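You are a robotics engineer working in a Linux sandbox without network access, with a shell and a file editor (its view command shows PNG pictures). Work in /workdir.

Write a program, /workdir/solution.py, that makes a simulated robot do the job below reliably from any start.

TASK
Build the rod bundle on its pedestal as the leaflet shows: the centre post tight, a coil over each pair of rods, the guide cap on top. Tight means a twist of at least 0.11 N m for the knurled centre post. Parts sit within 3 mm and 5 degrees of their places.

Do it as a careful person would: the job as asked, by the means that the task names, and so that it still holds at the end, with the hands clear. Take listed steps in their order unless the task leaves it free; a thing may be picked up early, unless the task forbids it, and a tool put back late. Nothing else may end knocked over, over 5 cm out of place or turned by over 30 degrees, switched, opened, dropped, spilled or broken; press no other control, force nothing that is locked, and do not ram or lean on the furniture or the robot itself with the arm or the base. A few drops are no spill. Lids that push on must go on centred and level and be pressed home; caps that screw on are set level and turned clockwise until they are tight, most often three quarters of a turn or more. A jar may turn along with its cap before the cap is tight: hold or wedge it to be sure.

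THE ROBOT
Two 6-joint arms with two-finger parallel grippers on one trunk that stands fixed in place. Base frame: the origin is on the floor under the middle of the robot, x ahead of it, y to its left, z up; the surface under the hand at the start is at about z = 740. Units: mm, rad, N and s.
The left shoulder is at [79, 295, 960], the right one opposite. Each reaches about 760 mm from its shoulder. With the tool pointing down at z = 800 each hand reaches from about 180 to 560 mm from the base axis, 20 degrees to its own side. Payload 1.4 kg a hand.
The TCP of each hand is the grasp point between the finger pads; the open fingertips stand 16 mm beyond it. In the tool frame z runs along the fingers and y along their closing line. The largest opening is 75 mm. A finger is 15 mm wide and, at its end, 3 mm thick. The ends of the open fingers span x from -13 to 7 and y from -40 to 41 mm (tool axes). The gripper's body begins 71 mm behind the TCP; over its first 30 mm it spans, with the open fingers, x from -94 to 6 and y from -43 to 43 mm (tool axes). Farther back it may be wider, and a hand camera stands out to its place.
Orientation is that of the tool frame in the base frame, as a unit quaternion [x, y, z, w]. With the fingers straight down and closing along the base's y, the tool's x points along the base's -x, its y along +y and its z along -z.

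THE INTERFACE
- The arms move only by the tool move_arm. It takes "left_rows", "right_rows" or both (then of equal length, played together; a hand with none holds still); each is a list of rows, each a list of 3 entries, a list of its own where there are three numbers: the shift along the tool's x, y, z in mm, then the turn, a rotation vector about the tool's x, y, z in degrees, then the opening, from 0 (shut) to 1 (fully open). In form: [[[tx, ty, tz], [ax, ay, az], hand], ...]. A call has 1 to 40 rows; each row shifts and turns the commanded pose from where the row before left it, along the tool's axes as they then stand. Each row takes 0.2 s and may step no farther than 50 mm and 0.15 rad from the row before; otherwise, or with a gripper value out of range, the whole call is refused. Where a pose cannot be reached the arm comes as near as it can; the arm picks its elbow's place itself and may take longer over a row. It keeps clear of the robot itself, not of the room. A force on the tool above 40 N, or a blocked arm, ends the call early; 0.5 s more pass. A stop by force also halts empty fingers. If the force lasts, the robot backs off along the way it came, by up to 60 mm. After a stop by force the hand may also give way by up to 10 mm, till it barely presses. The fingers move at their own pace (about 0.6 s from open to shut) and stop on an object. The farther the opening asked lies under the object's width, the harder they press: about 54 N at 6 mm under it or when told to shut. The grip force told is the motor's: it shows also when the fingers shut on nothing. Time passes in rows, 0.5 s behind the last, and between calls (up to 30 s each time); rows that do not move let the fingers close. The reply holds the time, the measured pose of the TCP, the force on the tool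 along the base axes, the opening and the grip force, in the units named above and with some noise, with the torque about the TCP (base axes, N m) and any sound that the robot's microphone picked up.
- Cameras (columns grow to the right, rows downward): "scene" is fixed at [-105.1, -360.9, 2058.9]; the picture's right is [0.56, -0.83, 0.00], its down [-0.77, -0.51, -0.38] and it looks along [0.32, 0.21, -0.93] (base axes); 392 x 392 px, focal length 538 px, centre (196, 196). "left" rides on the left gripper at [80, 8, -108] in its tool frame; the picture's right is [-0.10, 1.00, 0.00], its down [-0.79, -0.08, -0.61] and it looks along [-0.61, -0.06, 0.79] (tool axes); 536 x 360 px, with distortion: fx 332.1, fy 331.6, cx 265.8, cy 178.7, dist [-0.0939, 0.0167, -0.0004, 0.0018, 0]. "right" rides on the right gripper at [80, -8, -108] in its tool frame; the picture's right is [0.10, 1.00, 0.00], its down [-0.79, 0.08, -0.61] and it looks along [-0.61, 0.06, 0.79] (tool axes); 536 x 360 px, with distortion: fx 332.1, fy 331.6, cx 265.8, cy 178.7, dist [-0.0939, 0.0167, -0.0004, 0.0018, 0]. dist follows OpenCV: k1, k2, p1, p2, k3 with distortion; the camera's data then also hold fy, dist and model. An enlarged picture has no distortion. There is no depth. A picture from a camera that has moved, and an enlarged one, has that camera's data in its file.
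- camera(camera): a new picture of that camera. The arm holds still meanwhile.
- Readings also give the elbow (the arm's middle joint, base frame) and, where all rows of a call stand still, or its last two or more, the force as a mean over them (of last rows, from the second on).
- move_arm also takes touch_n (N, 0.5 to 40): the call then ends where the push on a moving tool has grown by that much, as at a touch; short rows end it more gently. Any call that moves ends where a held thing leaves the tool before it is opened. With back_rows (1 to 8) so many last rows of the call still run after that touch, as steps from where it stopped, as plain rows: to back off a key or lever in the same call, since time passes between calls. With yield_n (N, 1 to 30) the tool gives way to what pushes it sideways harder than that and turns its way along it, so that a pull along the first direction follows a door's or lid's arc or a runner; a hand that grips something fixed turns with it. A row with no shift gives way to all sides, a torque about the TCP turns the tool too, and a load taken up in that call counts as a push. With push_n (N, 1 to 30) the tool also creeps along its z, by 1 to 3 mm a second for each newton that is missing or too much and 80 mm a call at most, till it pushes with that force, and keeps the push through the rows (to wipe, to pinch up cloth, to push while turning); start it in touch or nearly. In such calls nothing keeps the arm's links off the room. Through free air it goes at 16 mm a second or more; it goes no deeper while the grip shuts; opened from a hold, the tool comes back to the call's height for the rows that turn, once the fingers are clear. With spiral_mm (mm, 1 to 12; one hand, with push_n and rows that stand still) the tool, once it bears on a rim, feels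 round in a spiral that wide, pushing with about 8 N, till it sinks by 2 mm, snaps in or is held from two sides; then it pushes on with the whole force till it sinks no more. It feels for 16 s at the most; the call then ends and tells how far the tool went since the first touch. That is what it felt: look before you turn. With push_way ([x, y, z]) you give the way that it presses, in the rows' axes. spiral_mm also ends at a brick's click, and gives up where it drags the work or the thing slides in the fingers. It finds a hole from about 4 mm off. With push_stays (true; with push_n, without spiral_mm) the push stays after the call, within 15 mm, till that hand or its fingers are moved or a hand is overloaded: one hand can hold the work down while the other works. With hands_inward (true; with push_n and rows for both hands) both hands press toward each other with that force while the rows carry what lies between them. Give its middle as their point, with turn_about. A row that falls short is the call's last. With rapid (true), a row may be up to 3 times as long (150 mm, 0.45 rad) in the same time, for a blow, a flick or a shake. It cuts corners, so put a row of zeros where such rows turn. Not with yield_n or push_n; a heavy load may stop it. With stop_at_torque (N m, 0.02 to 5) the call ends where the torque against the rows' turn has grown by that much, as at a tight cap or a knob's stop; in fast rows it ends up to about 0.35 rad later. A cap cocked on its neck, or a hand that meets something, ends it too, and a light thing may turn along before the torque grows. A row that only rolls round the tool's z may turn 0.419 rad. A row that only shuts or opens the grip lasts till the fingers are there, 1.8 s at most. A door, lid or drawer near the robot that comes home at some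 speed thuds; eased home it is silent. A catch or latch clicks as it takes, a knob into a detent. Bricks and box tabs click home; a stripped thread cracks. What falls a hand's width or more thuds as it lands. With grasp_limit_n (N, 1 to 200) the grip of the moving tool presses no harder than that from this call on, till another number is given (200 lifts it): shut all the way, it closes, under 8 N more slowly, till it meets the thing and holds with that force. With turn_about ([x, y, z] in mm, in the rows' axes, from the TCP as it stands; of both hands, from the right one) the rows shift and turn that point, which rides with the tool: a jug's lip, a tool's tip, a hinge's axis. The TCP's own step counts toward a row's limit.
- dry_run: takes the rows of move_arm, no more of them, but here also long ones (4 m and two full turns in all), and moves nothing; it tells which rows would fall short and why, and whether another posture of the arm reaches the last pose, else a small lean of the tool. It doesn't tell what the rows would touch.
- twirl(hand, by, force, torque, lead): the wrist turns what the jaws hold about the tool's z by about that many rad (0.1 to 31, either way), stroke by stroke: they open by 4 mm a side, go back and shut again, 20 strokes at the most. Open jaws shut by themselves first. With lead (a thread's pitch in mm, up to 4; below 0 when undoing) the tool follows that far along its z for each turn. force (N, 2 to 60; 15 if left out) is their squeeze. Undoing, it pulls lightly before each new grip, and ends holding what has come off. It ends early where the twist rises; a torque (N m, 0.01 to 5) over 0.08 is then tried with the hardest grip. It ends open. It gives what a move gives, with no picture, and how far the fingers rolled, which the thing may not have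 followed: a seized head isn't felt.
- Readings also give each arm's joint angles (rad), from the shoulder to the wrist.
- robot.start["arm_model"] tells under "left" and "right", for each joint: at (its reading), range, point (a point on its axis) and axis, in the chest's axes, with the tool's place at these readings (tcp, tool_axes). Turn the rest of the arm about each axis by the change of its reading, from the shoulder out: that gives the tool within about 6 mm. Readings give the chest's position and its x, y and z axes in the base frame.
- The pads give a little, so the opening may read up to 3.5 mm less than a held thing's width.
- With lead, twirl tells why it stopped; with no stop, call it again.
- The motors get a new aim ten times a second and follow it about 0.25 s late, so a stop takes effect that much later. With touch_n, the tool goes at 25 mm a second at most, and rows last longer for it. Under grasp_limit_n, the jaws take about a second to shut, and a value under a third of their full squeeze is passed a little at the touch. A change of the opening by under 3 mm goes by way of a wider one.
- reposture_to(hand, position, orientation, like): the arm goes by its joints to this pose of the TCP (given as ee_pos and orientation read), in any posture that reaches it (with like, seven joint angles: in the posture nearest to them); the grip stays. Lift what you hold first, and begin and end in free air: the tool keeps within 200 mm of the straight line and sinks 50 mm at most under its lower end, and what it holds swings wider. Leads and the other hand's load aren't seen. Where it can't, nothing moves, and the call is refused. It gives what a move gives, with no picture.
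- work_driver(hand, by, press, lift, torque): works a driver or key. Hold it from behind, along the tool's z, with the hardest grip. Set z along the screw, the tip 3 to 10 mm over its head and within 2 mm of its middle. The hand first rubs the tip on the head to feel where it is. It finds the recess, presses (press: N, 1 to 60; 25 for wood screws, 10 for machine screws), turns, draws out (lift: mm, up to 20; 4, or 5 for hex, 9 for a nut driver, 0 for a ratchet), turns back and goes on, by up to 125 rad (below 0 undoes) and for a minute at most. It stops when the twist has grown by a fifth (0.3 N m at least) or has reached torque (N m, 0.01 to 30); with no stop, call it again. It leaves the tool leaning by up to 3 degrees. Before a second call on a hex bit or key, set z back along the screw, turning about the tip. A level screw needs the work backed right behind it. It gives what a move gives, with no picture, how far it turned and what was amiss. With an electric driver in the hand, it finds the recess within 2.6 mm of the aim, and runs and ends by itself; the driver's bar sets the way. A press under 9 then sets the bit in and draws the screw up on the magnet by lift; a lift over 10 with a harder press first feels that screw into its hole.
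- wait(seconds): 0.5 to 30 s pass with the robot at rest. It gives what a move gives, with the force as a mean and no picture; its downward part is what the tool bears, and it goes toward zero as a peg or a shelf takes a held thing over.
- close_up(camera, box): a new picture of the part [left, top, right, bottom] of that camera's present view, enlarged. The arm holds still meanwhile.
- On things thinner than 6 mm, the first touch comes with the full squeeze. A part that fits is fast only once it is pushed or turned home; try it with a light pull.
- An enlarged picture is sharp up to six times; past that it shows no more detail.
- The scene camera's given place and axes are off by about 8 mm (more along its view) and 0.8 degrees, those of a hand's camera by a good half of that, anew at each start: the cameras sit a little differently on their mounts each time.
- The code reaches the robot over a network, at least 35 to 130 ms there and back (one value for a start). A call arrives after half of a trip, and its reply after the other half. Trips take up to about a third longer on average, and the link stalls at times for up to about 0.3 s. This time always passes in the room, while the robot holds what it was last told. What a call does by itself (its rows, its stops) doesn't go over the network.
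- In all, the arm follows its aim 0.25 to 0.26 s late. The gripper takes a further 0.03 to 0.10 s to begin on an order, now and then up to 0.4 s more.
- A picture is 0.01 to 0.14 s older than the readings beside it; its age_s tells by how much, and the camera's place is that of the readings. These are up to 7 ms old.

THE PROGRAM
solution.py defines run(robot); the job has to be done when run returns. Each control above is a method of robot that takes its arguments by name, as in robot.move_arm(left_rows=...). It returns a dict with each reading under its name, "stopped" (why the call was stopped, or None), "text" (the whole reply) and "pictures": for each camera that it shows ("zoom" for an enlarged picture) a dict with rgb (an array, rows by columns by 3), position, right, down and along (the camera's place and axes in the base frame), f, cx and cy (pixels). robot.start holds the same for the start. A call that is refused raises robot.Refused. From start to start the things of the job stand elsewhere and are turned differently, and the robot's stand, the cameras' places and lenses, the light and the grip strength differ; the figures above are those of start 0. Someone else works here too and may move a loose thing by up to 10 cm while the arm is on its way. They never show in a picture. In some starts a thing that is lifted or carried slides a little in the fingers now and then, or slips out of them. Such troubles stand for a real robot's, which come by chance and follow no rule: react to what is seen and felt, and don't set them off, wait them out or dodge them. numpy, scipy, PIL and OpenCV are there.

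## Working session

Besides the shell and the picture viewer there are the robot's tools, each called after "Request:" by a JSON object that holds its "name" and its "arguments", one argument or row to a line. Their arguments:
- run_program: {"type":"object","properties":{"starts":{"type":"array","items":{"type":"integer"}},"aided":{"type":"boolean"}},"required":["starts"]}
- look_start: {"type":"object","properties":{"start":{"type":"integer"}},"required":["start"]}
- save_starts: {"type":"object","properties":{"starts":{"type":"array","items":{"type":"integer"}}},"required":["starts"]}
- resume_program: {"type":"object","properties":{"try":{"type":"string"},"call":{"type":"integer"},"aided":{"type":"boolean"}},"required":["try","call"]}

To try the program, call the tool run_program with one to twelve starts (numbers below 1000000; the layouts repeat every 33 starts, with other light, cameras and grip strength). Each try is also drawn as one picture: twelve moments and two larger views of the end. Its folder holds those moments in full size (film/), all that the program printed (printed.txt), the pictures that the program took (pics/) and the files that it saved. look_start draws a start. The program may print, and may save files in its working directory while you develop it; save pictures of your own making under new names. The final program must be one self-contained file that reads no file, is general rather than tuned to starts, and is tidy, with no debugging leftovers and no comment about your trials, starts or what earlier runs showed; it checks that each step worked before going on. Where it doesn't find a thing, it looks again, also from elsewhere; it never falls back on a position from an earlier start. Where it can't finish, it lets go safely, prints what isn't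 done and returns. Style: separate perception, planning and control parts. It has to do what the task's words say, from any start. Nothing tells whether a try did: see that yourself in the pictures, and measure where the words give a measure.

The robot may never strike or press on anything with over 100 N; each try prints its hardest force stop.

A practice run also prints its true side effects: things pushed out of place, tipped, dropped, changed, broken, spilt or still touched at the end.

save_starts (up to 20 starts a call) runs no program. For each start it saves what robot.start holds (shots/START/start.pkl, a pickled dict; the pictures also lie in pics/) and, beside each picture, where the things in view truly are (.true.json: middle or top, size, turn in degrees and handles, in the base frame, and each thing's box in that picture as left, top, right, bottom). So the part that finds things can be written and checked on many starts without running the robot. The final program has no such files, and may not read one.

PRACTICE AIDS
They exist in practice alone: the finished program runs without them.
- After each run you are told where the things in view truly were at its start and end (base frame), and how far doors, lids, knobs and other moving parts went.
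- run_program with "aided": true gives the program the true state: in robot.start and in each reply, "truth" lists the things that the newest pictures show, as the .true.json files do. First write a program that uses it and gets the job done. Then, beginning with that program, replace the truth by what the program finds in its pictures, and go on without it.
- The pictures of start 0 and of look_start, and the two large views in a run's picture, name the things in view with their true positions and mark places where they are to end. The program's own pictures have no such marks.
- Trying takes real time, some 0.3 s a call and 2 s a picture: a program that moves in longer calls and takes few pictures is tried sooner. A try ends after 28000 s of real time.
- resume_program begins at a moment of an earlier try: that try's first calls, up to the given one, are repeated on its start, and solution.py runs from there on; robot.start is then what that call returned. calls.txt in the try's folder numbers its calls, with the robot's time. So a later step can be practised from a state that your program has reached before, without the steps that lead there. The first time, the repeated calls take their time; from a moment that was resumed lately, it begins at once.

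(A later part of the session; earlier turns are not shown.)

Request:
{"name": "run_program", "arguments": {
  "starts": [102,107,111],
  "aided": true
}}

```text
start 102: the program ran to its end; ended at 967 s after 520 calls; force stops 0; side effects: none; picture: runs/040_start102/film.png
truly, at the start (base frame, mm): rod collar middle [315.0, -217.0, 780.0], turned 12.0 degrees; blue-tipped rod middle [386.0, 312.0, 810.0], turned -90.0 degrees; blue-tipped rod middle [386.0, 274.0, 810.0], turned -90.0 degrees; blue-tipped rod middle [386.0, 236.0, 810.0], turned -90.0 degrees; blue-tipped rod middle [386.0, 198.0, 810.0], turned -90.0 degrees; blue-tipped rod middle [430.0, 312.0, 810.0], turned -90.0 degrees; blue-tipped rod middle [430.0, 274.0, 810.0], turned -90.0 degrees; blue-tipped rod middle [430.0, 236.0, 810.0], turned -90.0 degrees; blue-tipped rod middle [430.0, 198.0, 810.0], turned -90.0 degrees; tied copper coil middle [410.0, 385.0, 750.0], turned -70.0 degrees; tied copper coil middle [363.0, 461.0, 757.0], turned -59.0 degrees; tied copper coil middle [217.0, -63.0, 757.0], turned 149.0 degrees; guide cap middle [479.0, -259.0, 765.0], turned -85.0 degrees; knurled centre post middle [215.0, 108.0, 772.0], turned -113.0 degrees; setting pedestal middle [380.0, 40.0, 761.0], turned -90.0 degrees; rod board middle [380.0, 255.0, 753.0], turned -90.0 degrees
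truly, at the end (base frame, mm): rod collar middle [380.0, 40.0, 805.0], turned -1.0 degrees; blue-tipped rod middle [370.0, 12.0, 846.0], turned -168.0 degrees; blue-tipped rod middle [352.0, 50.0, 846.0], turned 178.0 degrees; blue-tipped rod middle [391.0, 68.0, 846.0], turned 14.0 degrees; blue-tipped rod middle [409.0, 29.0, 846.0], turned -47.0 degrees; blue-tipped rod middle [409.0, 49.0, 846.0], turned -76.0 degrees; blue-tipped rod middle [371.0, 68.0, 846.0], turned -91.0 degrees; blue-tipped rod middle [352.0, 31.0, 846.0], turned 13.0 degrees; blue-tipped rod middle [390.0, 11.0, 846.0], turned -14.0 degrees; tied copper coil middle [353.0, 41.0, 823.0], turned 177.0 degrees; tied copper coil middle [408.0, 41.0, 823.0], turned -179.0 degrees; tied copper coil middle [380.0, 13.0, 823.0], turned -89.0 degrees; tied copper coil middle [381.0, 68.0, 823.0], turned -91.0 degrees; guide cap middle [382.0, 39.0, 907.0], turned -92.0 degrees; knurled centre post middle [380.0, 40.0, 858.0], turned 22.0 degrees; rod board middle [380.0, 255.0, 753.0], turned -90.0 degrees
 tilt 0.1 sc 1.00/43 [-0.1  1.   0.1 -0.1 -0.1  1. ] 0.99 True 0.93
[504 938s] confirm: coil [390.1   9.9 823.1] tilt 0.2 sc 1.00/56 [-1.6  0.2  0.1  0.2 -0.1  1.1] 0.65 True 0.98
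[504 938s] confirm: coil [391.1  65.2 823.1] tilt 0.6 sc 0.00/0 [ 0.2 -0.9  0.1 -0.2 -0.5  0. ] 0.66 True 1.00
[504 938s] confirm: coil [363.   38.  823.1] tilt 0.1 sc 0.00/0 [-1.3 -1.2  0.1 -0.1  0.  -2.7] 0.64 True 1.00
[504 938s] confirm: cap [388.6  38.2 906.8] tilt 0.4 sc 0.96/65 [-1.4  1.6 -0.2  0.3 -0.3  0.5] 0.22 True 0.65
[505 941s] arrived: 5 5 [ 2.  -1.9 -3. ]
[506 941s] see: pedestal [391.6  37.2 755.7] tilt 0.3 sc 0.95/105 [ 1.5  0.6 -0.3 -0.  -0.3 -0. ]
[506 941s] see: collar [389.7  37.4 805.3] tilt 0.4 sc 0.88/100 [-0.3  0.7  0.2  0.   0.5 -0. ]
[506 941s] confirm: coil [418.1  37.6 822.9] tilt 0.2 sc 1.00/37 [-0.3  1.1 -0.1 -0.1 -0.2  1.1] 0.69 True 0.70
[506 941s] confirm: coil [389.9  10.  822.7] tilt 0.1 sc 1.00/28 [-1.7  0.  -0.3 -0.1 -0.   1. ] 0.60 True 0.92
[506 941s] confirm: coil [391.1  65.2 823.1] tilt 0.6 sc 0.00/0 [ 0.2 -0.9  0.1 -0.2 -0.5  0. ] 0.66 True 0.00
[506 941s] confirm: coil [363.3  37.7 822.5] tilt 0.2 sc 1.00/19 [-1.6 -0.9 -0.5 -0.2 -0.1 -2.7] 0.60 True 1.00
[506 941s] confirm: cap [388.6  38.1 906.8] tilt 0.4 sc 0.71/32 [-1.4  1.5 -0.2  0.3 -0.3  0.5] 0.29 True 0.73
[506 941s] final: coil [-0.3  1.1 -0. ] 1.11
[506 941s] final: coil [-1.7  0.  -0. ] 1.01
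[506 941s] final: coil [ 0.2 -0.9  0. ] 0.05
[506 941s] final: coil [-1.6 -0.9 -0. ] -2.72
[507 947s] arrived: 21 21 [ 1.1 -2.4 -1.7]
[507 947s] push: left 1.53 [ 0.7 -0.7 -0. ] 2.08 [ 0.3 -0.4 -0.8] [-0.2  0.9 -0.5]
[508 950s] arrived: 13 13 [-3.7  0.6  7.1]
[510 952s] see: pedestal [388.9  36.7 755.9] tilt 0.0 sc 1.00/18 [-1.1  0.  -0.1  0.   0.   0. ]
[510 952s] see: collar [389.3  35.9 805.3] tilt 0.7 sc 0.90/19 [-0.7 -0.8  0.2  0.   0.   0. ]
[510 952s] see: cap [388.5  37.9 906.4] tilt 0.3 sc 0.95/178 [-0.1 -0.3 -0.5 -0.6  0.1 -0.1]
[515 958s] pushed: [-0.1  1.5 -0.7] [-3.1  2.8 -1.2]
[518 964s] arrived: 4 4 [ 1.7 -2.3  3.8]
[519 964s] see: pedestal [389.4  36.6 755.7] tilt 0.2 sc 1.00/57 [-0.6 -0.1 -0.3  0.1  0.2  0. ]
[519 964s] see: collar [390.5  36.1 804.9] tilt 0.6 sc 0.97/100 [ 0.5 -0.5 -0.2 -0.7  0.  -0. ]
[519 964s] confirm: cap [391.   35.5 906.9] tilt 0.4 sc 0.96/219 [ 1.  -1.1 -0.1  0.3 -0.3 -1.4] 0.24 True 0.52
[519 964s] final: cap [ 1.  -1.1 -0. ] -1.44
[520 967s] arrived: 11 11 [ 0.3 -0.5 -3.7]
BUILT
real 1537 sim 967.3 calls 520 {'move_arm': 1273, 'close_up': 136}

start 107: the program ran to its end; ended at 674 s after 416 calls; force stops 0; side effects: rods rod is still touched; picture: runs/040_start107/film.png
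truly, at the start (base frame, mm): rod collar middle [420.0, -125.0, 781.0], turned -89.0 degrees; blue-tipped rod middle [372.0, 312.0, 810.0], turned -88.0 degrees; blue-tipped rod middle [373.0, 274.0, 810.0], turned -88.0 degrees; blue-tipped rod middle [374.0, 236.0, 810.0], turned -88.0 degrees; blue-tipped rod middle [376.0, 198.0, 810.0], turned -88.0 degrees; blue-tipped rod middle [416.0, 314.0, 810.0], turned -88.0 degrees; blue-tipped rod middle [417.0, 276.0, 810.0], turned -88.0 degrees; blue-tipped rod middle [418.0, 238.0, 810.0], turned -88.0 degrees; blue-tipped rod middle [420.0, 200.0, 810.0], turned -88.0 degrees; tied copper coil middle [434.0, 422.0, 757.0], turned -170.0 degrees; tied copper coil middle [253.0, 192.0, 750.0], turned 114.0 degrees; tied copper coil middle [419.0, 355.0, 765.0], turned 62.0 degrees; tied copper coil middle [632.0, 444.0, 757.0], turned 176.0 degrees; guide cap middle [287.0, -124.0, 763.0], turned -109.0 degrees; knurled centre post middle [452.0, -344.0, 772.0], turned 172.0 degrees; setting pedestal middle [380.0, 40.0, 761.0], turned -90.0 degrees
truly, at the end (base frame, mm): rod collar middle [441.0, -55.0, 784.0], turned -145.0 degrees; blue-tipped rod middle [443.0, -108.0, 768.0], turned 22.0 degrees; blue-tipped rod middle [360.0, 4.0, 846.0], turned 52.0 degrees; blue-tipped rod middle [374.0, 236.0, 810.0], turned -88.0 degrees; blue-tipped rod middle [376.0, 198.0, 810.0], turned -88.0 degrees; blue-tipped rod middle [455.0, -98.0, 754.0], turned 30.0 degrees; blue-tipped rod middle [472.0, -86.0, 752.0], turned 33.0 degrees; blue-tipped rod middle [418.0, 238.0, 810.0], turned -88.0 degrees; tied copper coil middle [434.0, 422.0, 757.0], turned -170.0 degrees; tied copper coil middle [253.0, 192.0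, 750.0], turned 114.0 degrees; tied copper coil middle [419.0, 355.0, 765.0], turned 62.0 degrees; tied copper coil middle [632.0, 444.0, 757.0], turned 176.0 degrees; guide cap middle [286.0, -124.0, 763.0], turned -110.0 degrees; knurled centre post middle [470.0, -98.0, 777.0], turned -135.0 degrees; setting pedestal middle [380.0, 40.0, 761.0], turned -90.0 degrees; collar board middle [389.0, -174.0, 749.0], turned -89.0 degrees
collar [378.9  45.6 805. ] tilt 0.5 sc 0.22/26 [ 0.9  0.  -0.4  0.   0.1  0. ]
[396 649s] sink: [ 2.5 -3.5 14.3] 0.00 [-1.   0.5  9.2]
Setback: the rod doesn't go in
[398 651s] place: rod [368.1  17.3 785.8] 0 10.58
[399 656s] arrived: 5 13 [1.3 0.8 2.2]
[400 656s] held: rod [369.1  21.2 888.3] tilt 3.0 sc 0.70/35 [ 1.7  0.1  1.9 -0.4  3.1 -0. ]
[400 656s] see: collar [378.2  46.3 805.7] tilt 0.6 sc 0.13/15 [ 0.2  0.8  0.3  0.   0.  -0.1]
[401 658s] peck: [-1.  -4.3 -5.3] [-0.7 -0.7  4.8]
[402 658s] held: rod [365.7  15.2 859.6] tilt 0.4 sc 0.59/23 [-0.1 -0.   0.  -0.  -0.  -0.1]
[402 658s] see: collar [378.8  44.5 805.7] tilt 0.5 sc 0.16/16 [ 0.9 -1.1  0.2  0.1  0.1 -0.1]
[402 658s] foot: None [-2.2 -2.5 -6.1]
[403 660s] sink: [-0.3 -3.8 13.7] 0.00 [-0.8 -1.9 10.2]
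[404 661s] place: rod [368.1  17.3 785.8] 0 11.22
[405 662s] arrived: 2 3 [-0.1  0.9  1.1]
[406 662s] held: rod [366.1  19.8 888.8] tilt 0.3 sc 0.66/33 [-0.1  0.   0.  -0.  -0.1  0. ]
[406 662s] see: collar [379.4  45.8 805.7] tilt 0.7 sc 0.30/36 [ 1.4  0.3  0.2  0.  -0.  -0.1]
[407 664s] peck: [ 1.8 -3.2 -4.7] [ 1.8 -3.   4. ]
[408 664s] held: rod [367.9  16.2 860.2] tilt 0.6 sc 0.66/25 [-0.1 -0.   0.   0.  -0.  -0.2]
[408 664s] see: collar [379.2  44.6 805.5] tilt 0.5 sc 0.24/26 [ 1.3 -0.9  0.1 -0.   0.1 -0.1]
[408 664s] foot: None [ 0.5 -1.6 -5.5]
[409 666s] sink: [ 1.5 -3.1 13.4] 0.00 [ 0.7 -5.2  9.3]
[410 667s] place: rod [368.1  17.3 785.8] 0 11.24
[411 668s] arrived: 2 2 [ 1.1  0.8 -0.2]
[412 668s] held: rod [367.   19.6 886.9] tilt 0.4 sc 0.72/36 [-0.1  0.   0.1 -0.  -0.  -0. ]
[412 668s] see: collar [379.2  44.6 805.5] tilt 0.5 sc 0.28/32 [ 1.2 -0.9  0.   0.   0.1 -0. ]
[413 671s] peck: [-1.  -5.3 -5.4] [0.7 0.6 3.4]
[414 671s] held: rod [365.5  14.2 859.8] tilt 0.6 sc 0.68/26 [-0. -0.  0.  0. -0.  0.]
[414 671s] see: collar [379.6  45.6 805.7] tilt 0.6 sc 0.27/28 [ 1.6  0.   0.2 -0.   0.1  0.1]
[414 671s] foot: None [-2.5 -3.7 -6. ]
[415 672s] sink: [-0.8 -5.1 13.7] 0.00 [-0.5 -4.   9.7]
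Setback: the rod doesn't go in
Traceback (most recent call last):
  File "solution.py", line 2938, in run
    rest(job)
    ~~~~^^^^^
  File "solution.py", line 2913, in rest
    job.persist(job.screw_on if shape is POST else job.fit,seat); checkpoint(job)
    ~~~~~~~~~~~^^^^^^^^^^^^^^^^^^^^^^^^^^^^^^^^^^^^^^^^^^^^^^^^^
  File "solution.py", line 2786, in persist
    raise Unfinished(reason)
<run_path>.Unfinished: the rod doesn't go in
real 1251 sim 673.7 calls 416 {'move_arm': 1007, 'close_up': 154}

start 111: the program ran to its end; ended at 927 s after 523 calls; force stops 0; side effects: none; picture: runs/040_start111/film.png
truly, at the start (base frame, mm): rod collar middle [321.0, -191.0, 775.0], turned 68.0 degrees; blue-tipped rod middle [436.0, 262.0, 810.0], turned -90.0 degrees; blue-tipped rod middle [436.0, 224.0, 810.0], turned -90.0 degrees; blue-tipped rod middle [436.0, 186.0, 810.0], turned -90.0 degrees; blue-tipped rod middle [436.0, 148.0, 810.0], turned -90.0 degrees; blue-tipped rod middle [480.0, 262.0, 810.0], turned -90.0 degrees; blue-tipped rod middle [480.0, 224.0, 810.0], turned -90.0 degrees; blue-tipped rod middle [480.0, 186.0, 810.0], turned -90.0 degrees; blue-tipped rod middle [480.0, 148.0, 810.0], turned -90.0 degrees; tied copper coil middle [529.0, 235.0, 762.0], turned 76.0 degrees; tied copper coil middle [274.0, 217.0, 757.0], turned 155.0 degrees; tied copper coil middle [347.0, 367.0, 757.0], turned -97.0 degrees; tied copper coil middle [254.0, -62.0, 757.0], turned 57.0 degrees; guide cap middle [499.0, -340.0, 763.0], turned 47.0 degrees; knurled centre post middle [528.0, -125.0, 772.0], turned 124.0 degrees; rod board middle [430.0, 205.0, 753.0], turned -90.0 degrees
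truly, at the end (base frame, mm): rod collar middle [430.0, -10.0, 805.0], turned 0.0 degrees; blue-tipped rod middle [401.0, -19.0, 846.0], turned -136.0 degrees; blue-tipped rod middle [440.0, 18.0, 846.0], turned -57.0 degrees; blue-tipped rod middle [458.0, 0.0, 846.0], turned 103.0 degrees; blue-tipped rod middle [458.0, -20.0, 846.0], turned -80.0 degrees; blue-tipped rod middle [401.0, 0.0, 846.0], turned -105.0 degrees; blue-tipped rod middle [420.0, 19.0, 846.0], turned 0.0 degrees; blue-tipped rod middle [420.0, -38.0, 846.0], turned -85.0 degrees; blue-tipped rod middle [440.0, -38.0, 846.0], turned -46.0 degrees; tied copper coil middle [431.0, 17.0, 823.0], turned 91.0 degrees; tied copper coil middle [459.0, -9.0, 823.0], turned 178.0 degrees; tied copper coil middle [431.0, -37.0, 823.0], turned 92.0 degrees; tied copper coil middle [402.0, -9.0, 823.0], turned 180.0 degrees; guide cap middle [429.0, -10.0, 907.0], turned 90.0 degrees; knurled centre post middle [430.0, -10.0, 858.0], turned 92.0 degrees; rod board middle [430.0, 205.0, 753.0], turned -90.0 degrees
.2 -1.1] 0.90 True 0.78
[508 892s] confirm: coil [430.8 -38.3 822.6] tilt 0.3 sc 0.96/51 [-1.3  0.7 -0.4 -0.2  0.2  3. ] 0.51 True 0.83
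[508 892s] confirm: coil [430.8  15.8 823. ] tilt 0.2 sc 0.00/0 [-1.3 -0.4 -0.  -0.1  0.2  2.2] 4.16 True 1.00
[508 892s] confirm: coil [402.5  -9.9 822.5] tilt 0.3 sc 1.00/28 [-0.6 -1.2 -0.5 -0.3 -0.2 -1.1] 0.62 True 0.57
[508 892s] confirm: cap [429.3 -11.5 906.5] tilt 0.4 sc 0.93/183 [-1.  -0.2 -0.5  0.4  0.1  0.3] 0.17 True 0.36
[509 898s] arrived: 16 16 [ 4.   0.8 -4. ]
[510 903s] arrived: 18 20 [-0.3  3.  -0.2]
[511 903s] see: pedestal [430.5 -11.7 755.6] tilt 0.4 sc 1.00/62 [ 0.1 -0.5 -0.4  0.2 -0.3 -0.1]
[511 903s] see: collar [429.8 -11.5 804.6] tilt 0.3 sc 0.96/106 [-0.4 -0.2 -0.6 -0.7  0.1  0.1]
[511 903s] confirm: coil [459.5 -10.2 822.7] tilt 0.1 sc 1.00/44 [ 0.8  1.2 -0.3  0.1 -0.1 -1.4] 0.58 True 0.86
[511 903s] confirm: coil [430.8 -38.3 822.6] tilt 0.3 sc 0.00/0 [-1.3  0.7 -0.4 -0.2  0.2  3. ] 0.54 True 1.00
[511 903s] confirm: coil [431.   15.9 822.8] tilt 0.1 sc 1.00/51 [-1.2 -0.5 -0.2  0.1 -0.1  0.9] 0.63 True 0.97
[511 903s] confirm: coil [402.3  -9.9 822.7] tilt 0.2 sc 1.00/27 [-0.4 -1.2 -0.3 -0.2 -0.1 -0.8] 0.60 True 0.96
[511 903s] confirm: cap [429.3 -11.6 906.7] tilt 0.3 sc 0.93/74 [-1.  -0.3 -0.3  0.3  0.   0.3] 0.24 True 0.78
[511 903s] final: coil [ 0.8  1.2 -0. ] -1.41
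[512 908s] arrived: 18 19 [ 2.9 -0.1 -0. ]
[512 908s] push: right 2.55 [ 0.  1. -0.] 1.16 [ 0.2  0.5 -0.8] [-1.   0.  -0.3]
[513 912s] arrived: 12 16 [-3.3 -0.4 -2.1]
[515 914s] see: pedestal [430.2 -10.9 756.3] tilt 0.3 sc 1.00/55 [ 0.   0.4  0.3  0.1  0.3 -0.1]
[515 914s] see: collar [430.4 -10.6 805.2] tilt 0.5 sc 0.95/94 [ 0.2  0.7 -0.1 -0.1 -0.3 -0. ]
[515 914s] see: coil [430.3 -38.8 822.9] tilt 0.2 sc 0.96/43 [ 0.5 -0.6  0.3  0.  -0.1 -0.2]
[518 918s] pushed: [ 0.7 -0.3 -0. ] [-3.  -2.3  0.8]
[521 924s] arrived: 5 7 [ 1.8 -0.1  3.4]
[522 924s] see: pedestal [430.2 -11.9 756.1] tilt 0.2 sc 1.00/59 [-0.1 -0.6  0.1 -0.2  0.1  0. ]
[522 924s] see: collar [431.1 -10.5 804.7] tilt 0.4 sc 0.99/104 [ 0.9  0.8 -0.6 -0.2 -0.3  0. ]
[522 924s] confirm: coil [429.9 -39.1 823.1] tilt 0.3 sc 0.98/60 [-0.5 -0.2  0.1 -0.1  0.3  0.6] 0.67 True 0.94
[522 924s] final: coil [-0.5 -0.2  0. ] 0.63
[522 924s] final: coil [-1.2 -0.5 -0. ] 0.86
[522 924s] final: coil [-0.4 -1.2 -0. ] -0.79
[522 924s] final: cap [-1.  -0.3 -0. ] 0.27
[523 927s] arrived: 10 10 [-1.8  1.7  1.2]
BUILT
real 1478 sim 926.6 calls 523 {'move_arm': 1231, 'close_up': 130}
```

```bash
cd /workdir; grep -v " tip: \|arrived" runs/040_start107/printed.txt | cut -c1-150 | head -210
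```

```text
[12 17s] fingers: 1.00 [ 3.4  6.  -7.1]
[24 34s] fingers: 1.00 [ 0.3  0.2 -5.4]
[38 60s] calibrated: right 10 pedestal [378.9  45.2 756. ] tilt 0.0 sc 0.91/0
[53 86s] calibrated: left 17 pedestal [378.   45.6 756. ] tilt 0.0 sc 0.99/0
checkpoint 53
[53 86s] stock: pedestal [378.   45.6 756. ] tilt 0.0 sc 0.99/0
[53 86s] stock: leaflet [638.3  17.4 873.4] tilt 0.0 sc 0.00/0
[53 86s] stock: collar [ 428.3 -117.7  778.8] tilt 15.8 sc 0.59/173
[53 86s] stock: post [ 454.3 -339.4  774. ] tilt 0.4 sc 0.89/101
[53 86s] stock: cap [ 287.9 -115.7  765.7] tilt 8.8 sc 0.88/217
[53 86s] stock: coil [412.4 362.5 762.3] tilt 0.7 sc 0.86/65
[53 86s] stock: coil [426.6 427.  760.1] tilt 3.6 sc 1.00/60
[53 86s] stock: coil [620.2 449.9 762.3] tilt 1.1 sc 0.95/72
[53 86s] stock: coil [249.8 197.7 752.9] tilt 91.1 sc 1.00/55
[53 86s] stock: rack [392.5 263.5 756.5] tilt 0.0 sc 0.95/80
[56 95s] inspect: collar [ 431.1 -119.7  779.9] tilt 14.7 sc 0.36/101
[56 95s] inspect: collar [ 420.6 -120.2  780. ] tilt 0.4 sc 0.89/242
[56 95s] grasp: right cost 2.3 w 24/48 pitch 10 h 13 collar [ 420.6 -120.2  780. ] tilt 0.4 sc 0.89/173
[58 99s] above: collar [ 421.3 -120.6  780.3] tilt 0.4 sc 0.90/257 [ 0.7 -0.5  0.3  0.4 -0.1  0. ]
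[63 104s] closed: 23.50 [ 0.1  1.3  1.5 -0.3  0.1 -0.1]
[65 107s] place: collar [378.   45.6 806. ] 0 0.79
[67 110s] held: collar [377.9  45.9 843.8] tilt 0.8 sc 0.88/202 [-0.2 -0.1 -0.   0.2  0.1 -0. ]
[67 110s] see: pedestal [379.8  43.9 755.6] tilt 0.1 sc 0.93/40 [ 1.8 -1.7 -0.4 -0.1 -0.1 -0.2]
[68 112s] peck: [ 2.6  2.  -0.4] [-4.7 -4.9  0.7]
[69 112s] held: collar [383.   44.9 813.3] tilt 0.5 sc 0.87/199 [-0.  0.  0. -0. -0.  0.]
[69 112s] see: pedestal [378.3  44.7 754.9] tilt 0.4 sc 0.93/54 [ 0.4 -0.8 -1.1 -0.4  0.2 -0. ]
[69 112s] miss: [ 4.9  0.2 -0. ] 0.57 False False
[70 115s] peck: [ 0.5 -0.3 -7.6] [ 1.6  1.7 -1.3]
[71 116s] sink: [-0.1 -0.   0.5] 0.00 [0.3 1.4 1.5]
[75 120s] see: pedestal [379.2  44.7 756.1] tilt 0.1 sc 0.97/73 [ 1.2 -0.9  0.1 -0.  -0.  -0.1]
[75 120s] confirm: collar [377.7  45.4 805.4] tilt 0.5 sc 0.88/251 [-0.4 -0.1 -0.1  0.4 -0.3 -0.1] 0.16 True 0.62
checkpoint 75
[77 126s] inspect: post [ 455.2 -342.6  768.4] tilt 0.4 sc 0.92/98
[77 126s] grasp: right cost 3.0 w 22/46 pitch 10 h 17 post [ 455.2 -342.6  768.4] tilt 0.4 sc 0.92/101
[79 130s] above: post [ 455.9 -340.4  768. ] tilt 0.4 sc 0.93/100 [ 0.2  2.1 -0.5 -0.2  0.8  0.1]
[83 135s] closed: 21.10 [-0.2  0.4 -0.6 -0.1 -0.1  0. ]
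[85 137s] place: post [377.5  45.3 830.9] 0 1.56
[87 142s] held: post [375.   46.2 896.9] tilt 0.8 sc 0.89/64 [-0.2  0.2 -1.1  0.1  1.1 -0.1]
[87 142s] see: collar [378.7  44.3 804.5] tilt 0.5 sc 0.89/228 [ 1.1 -1.1 -0.9 -0.1 -0.1 -0.1]
[88 144s] peck: [ 4.   0.5 -1.6] [3.8 4.8 7.3]
[89 144s] held: post [382.1  42.9 867.2] tilt 1.1 sc 0.81/58 [ 0.3 -0.1 -0.5 -0.  -0.3  0. ]
[89 144s] see: collar [378.3  44.4 804.1] tilt 0.4 sc 0.88/165 [ 0.6 -1.1 -1.3 -0.2  0.   0. ]
[89 144s] miss: [ 4.4 -0.9 -0. ] 0.41 False False
[90 147s] peck: [ 0.3  1.5 -7.1] [-0.1 -1.1  2.6]
[94 151s] see: pedestal [379.1  44.3 756. ] tilt 0.1 sc 1.00/53 [ 1.1 -1.3 -0.  -0.1 -0.1 -0. ]
[94 151s] see: collar [377.7  45.2 805.5] tilt 0.4 sc 0.89/173 [ 0.  -0.3  0.  -0.2  0.  -0.1]
[94 151s] confirm: post [377.5  45.  863. ] tilt 0.8 sc 0.91/100 [ 0.3  0.2  0.1  0.3 -0.1 -0. ] 0.54 True 0.85
[94 151s] stroke: left 34
[101 171s] turn: 0.62 False 21.30 [-8. -6.  8.]
[107 185s] turn: 1.24 False 21.30 [-7.  4.  0.]
[112 199s] turn: 1.87 False 21.10 [-4.  6.  3.]
[117 213s] turn: 2.49 False 21.20 [-9. -2. 10.]
[123 227s] turn: 3.11 False 21.10 [-6. -9.  7.]
[128 242s] turn: 3.73 False 21.50 [ 4. -4.  6.]
   [133] move_arm {'rapid': True, 'stop_at_torque': 0.08} STOP: stopped in row 8 (left hand): the torque grew by the amount asked; the commanded pose 
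[133 252s] turn: 3.97 True 21.40 [ -2.   7. -14.]
[143 264s] tighten: [ 0. 12. 23. 26. 32.]
[147 267s] see: pedestal [378.5  45.6 755.4] tilt 0.2 sc 1.00/72 [ 0.5  0.1 -0.6 -0.2  0.  -0. ]
[147 267s] see: collar [377.8  45.5 805.5] tilt 0.6 sc 0.94/216 [ 0.1  0.1  0.1  0.  -0.1 -0.8]
[147 267s] confirm: post [377.5  45.3 857.6] tilt 0.0 sc 0.86/92 [-0.  -0.  -0.3 -0.4  0.4  0. ] 0.54 True 0.75
[149 273s] see: pedestal [377.6  46.1 755. ] tilt 0.4 sc 1.00/110 [-0.4  0.4 -1.   0.2  0.3  0.1]
[149 273s] confirm: collar [377.9  45.6 805.4] tilt 0.6 sc 0.90/168 [-0.1 -0.  -0.1  0.1 -0.6 -1.3] 0.28 True 0.59
checkpoint 149
[151 287s] rack: rack [391.4 261.6 756.3] tilt 0.1 sc 1.00/49
[151 287s] grasp: left cost 3.7 w 7/31 pitch 10 h 100 rod [411.  319.5 809.4] tilt 0.0 sc 0.00/0
[153 300s] above: rod [410.1 320.4 809.5] tilt 0.4 sc 0.81/56 [-0.7  1.2  0.2  0.3 -0.3  0. ]
[157 304s] closed: 6.70 [-0.4  0.2  0.4  0.2 -0.2 -0.1]
[159 307s] place: rod [406.4  35.5 786.2] 0 2.22
[161 314s] held: rod [405.8  36.6 892.2] tilt 1.3 sc 0.81/60 [ 2.1  0.   0.5  0.1 -0.8 -0.1]
[161 314s] see: collar [378.5  45.5 804.9] tilt 0.6 sc 0.86/64 [ 0.6 -0.1 -0.6 -0.   0.1  0.3]
[162 317s] peck: [ 0.8 -1.  -9.6] [ 2.4 -0.6  1.7]
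[163 317s] held: rod [406.3  34.8 855.6] tilt 0.4 sc 0.84/48 [ 0.1  0.  -0.2  0.   0.1  0. ]
[163 317s] see: collar [378.3  45.2 804.3] tilt 0.5 sc 0.97/101 [ 0.3 -0.4 -1.1  0.1  0.1  0.2]
[163 317s] foot: [-1.   1.6  0. ] [ 0.  -0.1 -9.4]
[164 318s] sink: [ 1.  -1.   0.3] 0.00 [ 5.2 -3.1  6.7]
[168 322s] see: pedestal [378.8  45.5 755.7] tilt 0.1 sc 1.00/53 [ 0.7 -0.1 -0.3  0.1 -0.1 -0.1]
[168 322s] see: collar [377.9  45.7 805.3] tilt 0.5 sc 0.93/79 [-0.   0.1 -0.1  0.1  0.1  0.1]
[168 322s] confirm: rod [405.8  36.5 846.2] tilt 1.1 sc 0.87/58 [-0.  0. -0. -1. -0.  0.] 0.22 True 1.00
checkpoint 168
[168 322s] grasp: left cost 3.4 w 7/31 pitch 10 h 100 rod [367.1 317.6 809.4] tilt 0.0 sc 0.00/0
[170 336s] above: rod [367.1 318.3 809.6] tilt 0.3 sc 0.89/54 [ 0.3  0.7  0.3  0.  -0.3  0. ]
[176 343s] closed: 6.40 [-0.8 -0.  -0.5 -0.3 -0.2  0.1]
[178 345s] place: rod [387.6  17.1 786. ] 0 2.15
[180 354s] held: rod [388.3  20.5 888.1] tilt 2.1 sc 0.76/55 [ 2.  -0.2  0.4 -0.1 -1.2  0. ]
[180 354s] see: collar [380.   47.4 804.6] tilt 0.5 sc 0.89/56 [ 2.   1.8 -0.8 -0.2  0.1  0.5]
[181 357s] peck: [-0.9 -2.5 -9. ] [ 1.2 -2.2  1.4]
[182 357s] held: rod [388.4  16.7 856. ] tilt 0.2 sc 0.86/48 [ 0.1 -0.  -0.1 -0.  -0.   0. ]
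[182 357s] see: collar [378.3  45.4 804.2] tilt 0.6 sc 0.87/79 [ 0.4 -0.1 -1.3 -0.4  0.1  0.2]
[182 357s] foot: [-1.5  1.2  0. ] [ 0.6 -0.1 -9. ]
[183 358s] sink: [ 0.9 -0.3  0.3] 0.00 [ 4.2 -4.7  6.2]
[187 362s] see: pedestal [378.5  45.5 755.5] tilt 0.1 sc 1.00/45 [ 0.5 -0.  -0.5 -0.   0.1  0.1]
[187 362s] see: collar [378.   45.5 804.6] tilt 0.6 sc 0.92/59 [ 0.1 -0.1 -0.9  0.1  0.1  0.2]
[187 362s] confirm: rod [387.   17.5 846. ] tilt 0.7 sc 0.85/58 [ 0.   0.1 -0.  -0.4 -0.1  0. ] 0.22 True 1.00
checkpoint 187
[187 362s] grasp: left cost 5.0 w 7/31 pitch 10 h 100 rod [412.6 281.5 809.3] tilt 0.0 sc 0.00/0
[189 373s] above: rod [412.4 282.4 809.4] tilt 0.2 sc 0.82/58 [-0.   0.8  0.1 -0.2 -0.1  0. ]
[193 378s] closed: 6.90 [-1.   1.1 -0.2 -0.  -0.1  0.2]
[195 380s] place: rod [406.6  55.1 786.3] 8 3.99
[198 392s] held: rod [406.1  58.1 887.3] tilt 0.9 sc 0.89/64 [ 1.7  0.2  1.6  0.1 -1.1 -0.1]
[198 392s] see: collar [378.9  45.6 805.6] tilt 0.3 sc 0.97/169 [ 0.9  0.1  0.2 -0.1  0.3  0.2]
[199 394s] peck: [ 0.7 -2.2 -8.5] [-1.2  1.2  0.6]
[200 394s] held: rod [406.3  54.1 857.4] tilt 0.0 sc 0.75/43 [ 0.1 -0.2  0.1  0.   0.  -0.2]
[200 394s] see: collar [378.2  45.4 804.7] tilt 0.3 sc 0.94/172 [ 0.3 -0.1 -0.8 -0.2  0.4  0.2]
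[200 394s] foot: [-0.3  2.   0. ] [-0.4 -0.9 -7.9]
[201 396s] sink: [ 1.7 -1.9  9.4] 8.00 [1.4 0.1 0. ]
[205 399s] see: pedestal [378.2  45.6 755.5] tilt 0.0 sc 1.00/64 [ 0.2 -0.  -0.5  0.  -0.  -0.1]
[205 399s] see: collar [378.   45.8 805.5] tilt 0.3 sc 0.96/137 [ 0.   0.3  0.1 -0.1  0.3  0.2]
[205 399s] confirm: rod [406.2  54.9 846.3] tilt 0.4 sc 0.80/16 [-0.1  0.   0.   0.   0.2 -0. ] 0.22 True 0.94
checkpoint 205
[205 399s] grasp: left cost 4.6 w 7/31 pitch 0 h 100 rod [368.6 279.7 809.3] tilt 0.0 sc 0.00/0
[207 412s] above: rod [368.7 280.3 809.6] tilt 0.2 sc 0.84/57 [ 0.2  0.7  0.3  0.1 -0.2  0. ]
[212 417s] closed: 6.60 [-0.   1.   1.1 -0.1  0.1 -0.4]
[214 419s] place: rod [368.1  17.3 785.8] 0 3.39
[217 434s] held: rod [370.1  21.4 890.5] tilt 0.2 sc 0.89/58 [ 1.8 -0.   0.8  0.1 -0.9  0. ]
[217 434s] see: collar [378.9  46.  804.9] tilt 0.4 sc 0.98/104 [ 0.9  0.5 -0.6 -0.2  0.2  0.4]
[218 437s] peck: [-0.4 -6.3 -0.4] [ 1.8 -1.8  7.5]
[219 437s] held: rod [367.9  14.5 865.3] tilt 1.6 sc 0.76/35 [ 0.6  0.  -0.5  0.   1.2  0. ]
[219 437s] see: collar [377.3  44.6 804. ] tilt 0.4 sc 0.99/87 [-0.6 -0.9 -1.5 -0.5  0.4  0.3]
[219 437s] foot: [ 2.6 -1.5  0. ] [ 2.1 -1.7  0.7]
[219 437s] miss: [-1.5 -3.6  0. ] 0.06 True False
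[220 439s] peck: [ 2.9  0.1 -7.1] [-0.2 -0.4  1.6]
[221 439s] held: rod [367.4  17.9 860. ] tilt 1.8 sc 0.75/36 [ 1.3  0.1 -2.7  0.2 -2.9  0.1]
[221 439s] see: collar [377.1  45.3 804.4] tilt 0.4 sc 0.98/95 [-0.8 -0.2 -1.  -0.2  0.2  0.3]
[221 439s] foot: [1.5 1.4 0. ] [-1.4 -0.2 -4.9]
[222 440s] more: [  0.3  -2.2 -12.4] [-0.6 -0.7  0.5]
[223 440s] held: rod [368.   18.2 856.3] tilt 4.7 sc 0.88/36 [ 2.5  0.1 -4.4  0.1 -2.9  0.1]
[223 440s] see: collar [377.2  45.3 804.2] tilt 0.4 sc 0.98/95 [-0.7 -0.3 -1.2 -0.1  0.2  0.3]
[224 442s] sink: [-1.7 -3.5  8.1] 0.00 [ 1.4 -2.7  5.3]
[225 443s] place: rod [368.1  17.3 785.8] 0 3.08
[227 444s] held: rod [368.4  16.2 889.5] tilt 0.9 sc 0.86/43 [-0.1  0.   0.3 -0.1  0.1 -0. ]
[227 444s] see: collar [377.7  44.7 805.7] tilt 0.4 sc 0.98/119 [-0.2 -0.9  0.2 -0.1  0.2  0.2]
[228 446s] peck: [ 0.9 -2.8  5.6] [ 2.3 -3.1  9.3]
[229 446s] held: rod [366.5  15.1 871.1] tilt 0.9 sc 0.80/39 [-0.1  0.   0.1  0.   0.   0. ]
[229 446s] see: collar [377.2  44.7 803.7] tilt 0.3 sc 0.96/107 [-0.7 -0.9 -1.8 -0.3  0.4  0.3]
[229 446s] foot: None [ 0.2 -1.2  6.9]
[229 446s] miss: [ 0.2 -1.2  0. ] -0.14 False False
[230 449s] peck: [-0.1 -1.8  6.7] [-1.5  0.5  6.3]
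[231 449s] held: rod [365.1  15.8 871. ] tilt 0.6 sc 0.80/47 [ 0.  -0.  -0.1  0.1 -0.1  0.1]
[231 449s] see: collar [377.   44.9 803.6] tilt 0.3 sc 0.94/104 [-1.  -0.7 -1.8 -0.1  0.3  0.2]
[231 449s] foot: None [-1.3 -0.7  6.9]
[231 449s] miss: [-1.3 -0.7  0. ] 0.44 False False
[232 451s] peck: [ 3.6 -0.4  7.7] [ 1.3 -3.3  8.6]
[233 451s] held: rod [369.8  19.2 868.7] tilt 4.3 sc 0.85/51 [-0.9 -0.1  3.1 -0.3  3.6 -0.6]
[233 451s] see: collar [376.9  44.6 803.6] tilt 0.3 sc 0.99/107 [-1.  -0.9 -1.8 -0.4  0.5  0.3]
[233 451s] foot: None [7.1 4.3 4.7]
[233 451s] miss: [7.1 4.3 0. ] -1.04 False False
[234 454s] peck: [ 2.  -1.6 -3.5] [ 2.3 -2.1  2.9]
[235 454s] held: rod [362.3  14.1 862.9] tilt 0.8 sc 0.85/39 [ 1.1  0.1 -3.1  0.3 -3.5  0.3]
[235 454s] see: collar [376.5  44.1 803.8] tilt 0.3 sc 0.99/105 [-1.4 -1.5 -1.6 -0.3  0.5  0.2]
[235 454s] foot: None [-3.5 -1.4 -1.5]
[236 455s] more: [-2.  -3.3 -2. ] [ 0.5 -2.5  6.3]
[237 455s] held: rod [365.1  15.7 864. ] tilt 3.0 sc 0.75/45 [ 2.2  0.1 -1.3 -0.2  2.1  0. ]
[237 455s] see: collar [376.5  44.2 803.7] tilt 0.1 sc 1.00/105 [-1.4 -1.4 -1.8 -0.1  0.5  0.2]
[237 455s] miss: [ 1.5  0.9 -0. ] 0.28 False False
[238 458s] peck: [ 3.  -1.1  1.4] [2.4 0.1 2.9]
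[239 458s] held: rod [365.8  16.1 867.9] tilt 3.1 sc 0.72/43 [ 1.  -0.1 -2.6 -0.3  0.1 -0.5]
[239 458s] see: collar [376.3  44.3 804. ] tilt 0.2 sc 1.00/105 [-1.6 -1.3 -1.5 -0.1  0.4  0.5]
[239 458s] foot: [1.7 0.8 0. ] [2.3 1.2 3.6]
[239 458s] miss: [-2.6 -1.6  0. ] -0.19 False False
[240 460s] peck: [ 3.2 -0.9  3.6] [-3.   3.6  1.9]
[241 460s] held: rod [365.7  16.8 867.1] tilt 3.0 sc 0.72/42 [-0.4 -0.   0.7 -0.1  0.1 -0.1]
[241 460s] see: collar [376.3  44.9 803.9] tilt 0.1 sc 0.99/96 [-1.7 -0.7 -1.5 -0.2  0.5  0.6]
[241 460s] foot: [1.8 0.8 0. ] [2.2 1.  2.8]
[241 460s] miss: [-2.5 -1.6  0. ] 0.33 False False
[242 463s] peck: [ 6.4 -1.8 10.9] [-0.2 -2.2  7.8]
[243 463s] held: rod [368.5  16.8 874. ] tilt 3.4 sc 0.73/35 [-0.3 -0.   0.7  0.1  0.3 -0. ]
[243 463s] see: collar [377.2  45.  803.8] tilt 0.3 sc 0.99/106 [-0.8 -0.6 -1.7 -0.   0.3  0.5]
[243 463s] foot: None [ 4.6  0.8 10. ]
[243 463s] miss: [4.6 0.8 0. ] -0.15 False False
[244 465s] peck: [ 1.   1.3 10.7] [-0.1 -1.7  7.8]
[245 465s] held: rod [363.   18.6 873.5] tilt 3.8 sc 0.77/48 [-0.4 -0.   0.7  0.1  0.1 -0.1]
[245 465s] see: collar [377.3  45.3 803.3] tilt 0.3 sc 0.97/93 [-0.7 -0.3 -2.2 -0.2  0.4  0.6]
[245 465s] foot: None [-0.8  3.2  9.9]
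[245 465s] miss: [-0.8  3.2  0. ] -0.31 False False
[246 468s] peck: [ 2.6 -1.6  2.2] [ 1.3 -2.5  2.2]
[247 468s] held: rod [365.  15. 865.] tilt 3.9 sc 0.73/37 [-0.3  0.   0.4  0.1 -0.1  0.1]
[247 468s] see: collar [376.4  44.2 803.8] tilt 0.2 sc 1.00/108 [-1.5 -1.4 -1.6 -0.2  0.4  0.6]
[247 468s] foot: [1.9 1.  0. ] [1.9 1.  0.8]
[248 469s] more: [ 3.3 -1.   0.6] [ 0.9 -1.4  6.4]
[249 469s] held: rod [364.8  14.5 863.8] tilt 3.9 sc 0.71/35 [-0.3  0.   0.5  0.1 -0.   0. ]
[249 469s] see: collar [376.6  43.9 803.7] tilt 0.3 sc 1.00/108 [-1.4 -1.6 -1.8 -0.   0.4  0.5]
[249 469s] miss: [-2.8 -1.1  0. ] 0.01 False False
[250 470s] place: rod [368.1  17.3 785.8] 0 2.86
[252 472s] held: rod [370.6  19.  881.4] tilt 5.0 sc 0.73/45 [ 1.1 -0.1  0.2 -0.9  5.1 -0.8]
[252 472s] see: collar [378.   44.2 805.5] tilt 0.5 sc 0.36/32 [ 0.1 -1.3  0.1  0.1  0.1  0.2]
Setback: the rod doesn't go in
[254 474s] place: rod [368.1  17.3 785.8] 0 5.68
[256 477s] held: rod [367.4  14.7 901.5] tilt 3.1 sc 0.80/40 [-1.8  0.2  1.5  0.9 -4.8  1.2]
[256 477s] see: collar [377.5  45.8 805.9] tilt 0.8 sc 0.37/37 [-0.4  0.2  0.5 -0.3 -0.2 -0.1]
[257 479s] place: rod [368.1  17.3 785.8] 0 6.03
[259 480s] held: rod [364.7  18.8 891.3] tilt 0.4 sc 0.79/49 [ 0.2 -0.1 -1.1 -0.2 -0.  -0.6]
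[259 480s] see: collar [376.5  46.4 805.3] tilt 0.8 sc 0.30/30 [-1.4  0.8 -0.1  0.  -0.2 -0. ]
[260 482s] peck: [ 0.1 -8.9 13.5] [-1.7 -2.1 11.9]
[261 482s] held: rod [365.2  11.4 878.7] tilt 1.9 sc 0.68/30 [ 0.1 -0.1 -0.   0.  -0.1 -0.2]
[261 482s] see: collar [377.   45.1 806.1] tilt 0.5 sc 0.26/26 [-1.  -0.5  0.7 -0.1  0.1 -0.1]
[261 482s] foot: None [-1.3 -7.2 12.9]
[261 482s] miss: [-1.3 -7.2  0. ] 0.11 False False
[262 485s] peck: [ 5.9  0.5 14.5] [-1.4 -0.7 12.3]
[263 485s] held: rod [370.1  20.8 879.6] tilt 2.4 sc 0.80/47 [-0.4  0.   0.6  0.1 -0.   0.1]
[263 485s] see: collar [378.3  47.2 805.4] tilt 0.5 sc 0.36/41 [ 0.3  1.6 -0.1  0.1  0.2 -0.3]
[263 485s] foot: None [ 4.5  2.3 13.9]
[263 485s] miss: [4.5 2.3 0. ] -0.30 False False
[264 488s] peck: [ 2.3  1.6 14.6] [ 0.7 -2.2 12.8]
[265 488s] held: rod [366.3  21.5 880.8] tilt 2.5 sc 0.73/43 [ 0.6 -0.  -1.  -0.2 -0.2 -0.1]
[265 488s] see: collar [378.8  47.5 805.2] tilt 0.6 sc 0.34/37 [ 0.8  2.  -0.3  0.1 -0.   0.2]
[265 488s] foot: None [ 1.   3.7 15.1]
[265 488s] miss: [1.  3.7 0. ] -0.37 False False
[266 490s] peck: [-2.6  2.8 15.3] [-1.9  0.5 12.4]
[267 490s] held: rod [362.8  22.4 882.1] tilt 1.8 sc 0.75/46 [ 0.9 -0.1 -1.3  0.1  0.1 -0.2]
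[267 490s] see: collar [378.9  47.4 805.1] tilt 0.6 sc 0.27/29 [ 1.   1.9 -0.3  0.   0.  -0. ]
```

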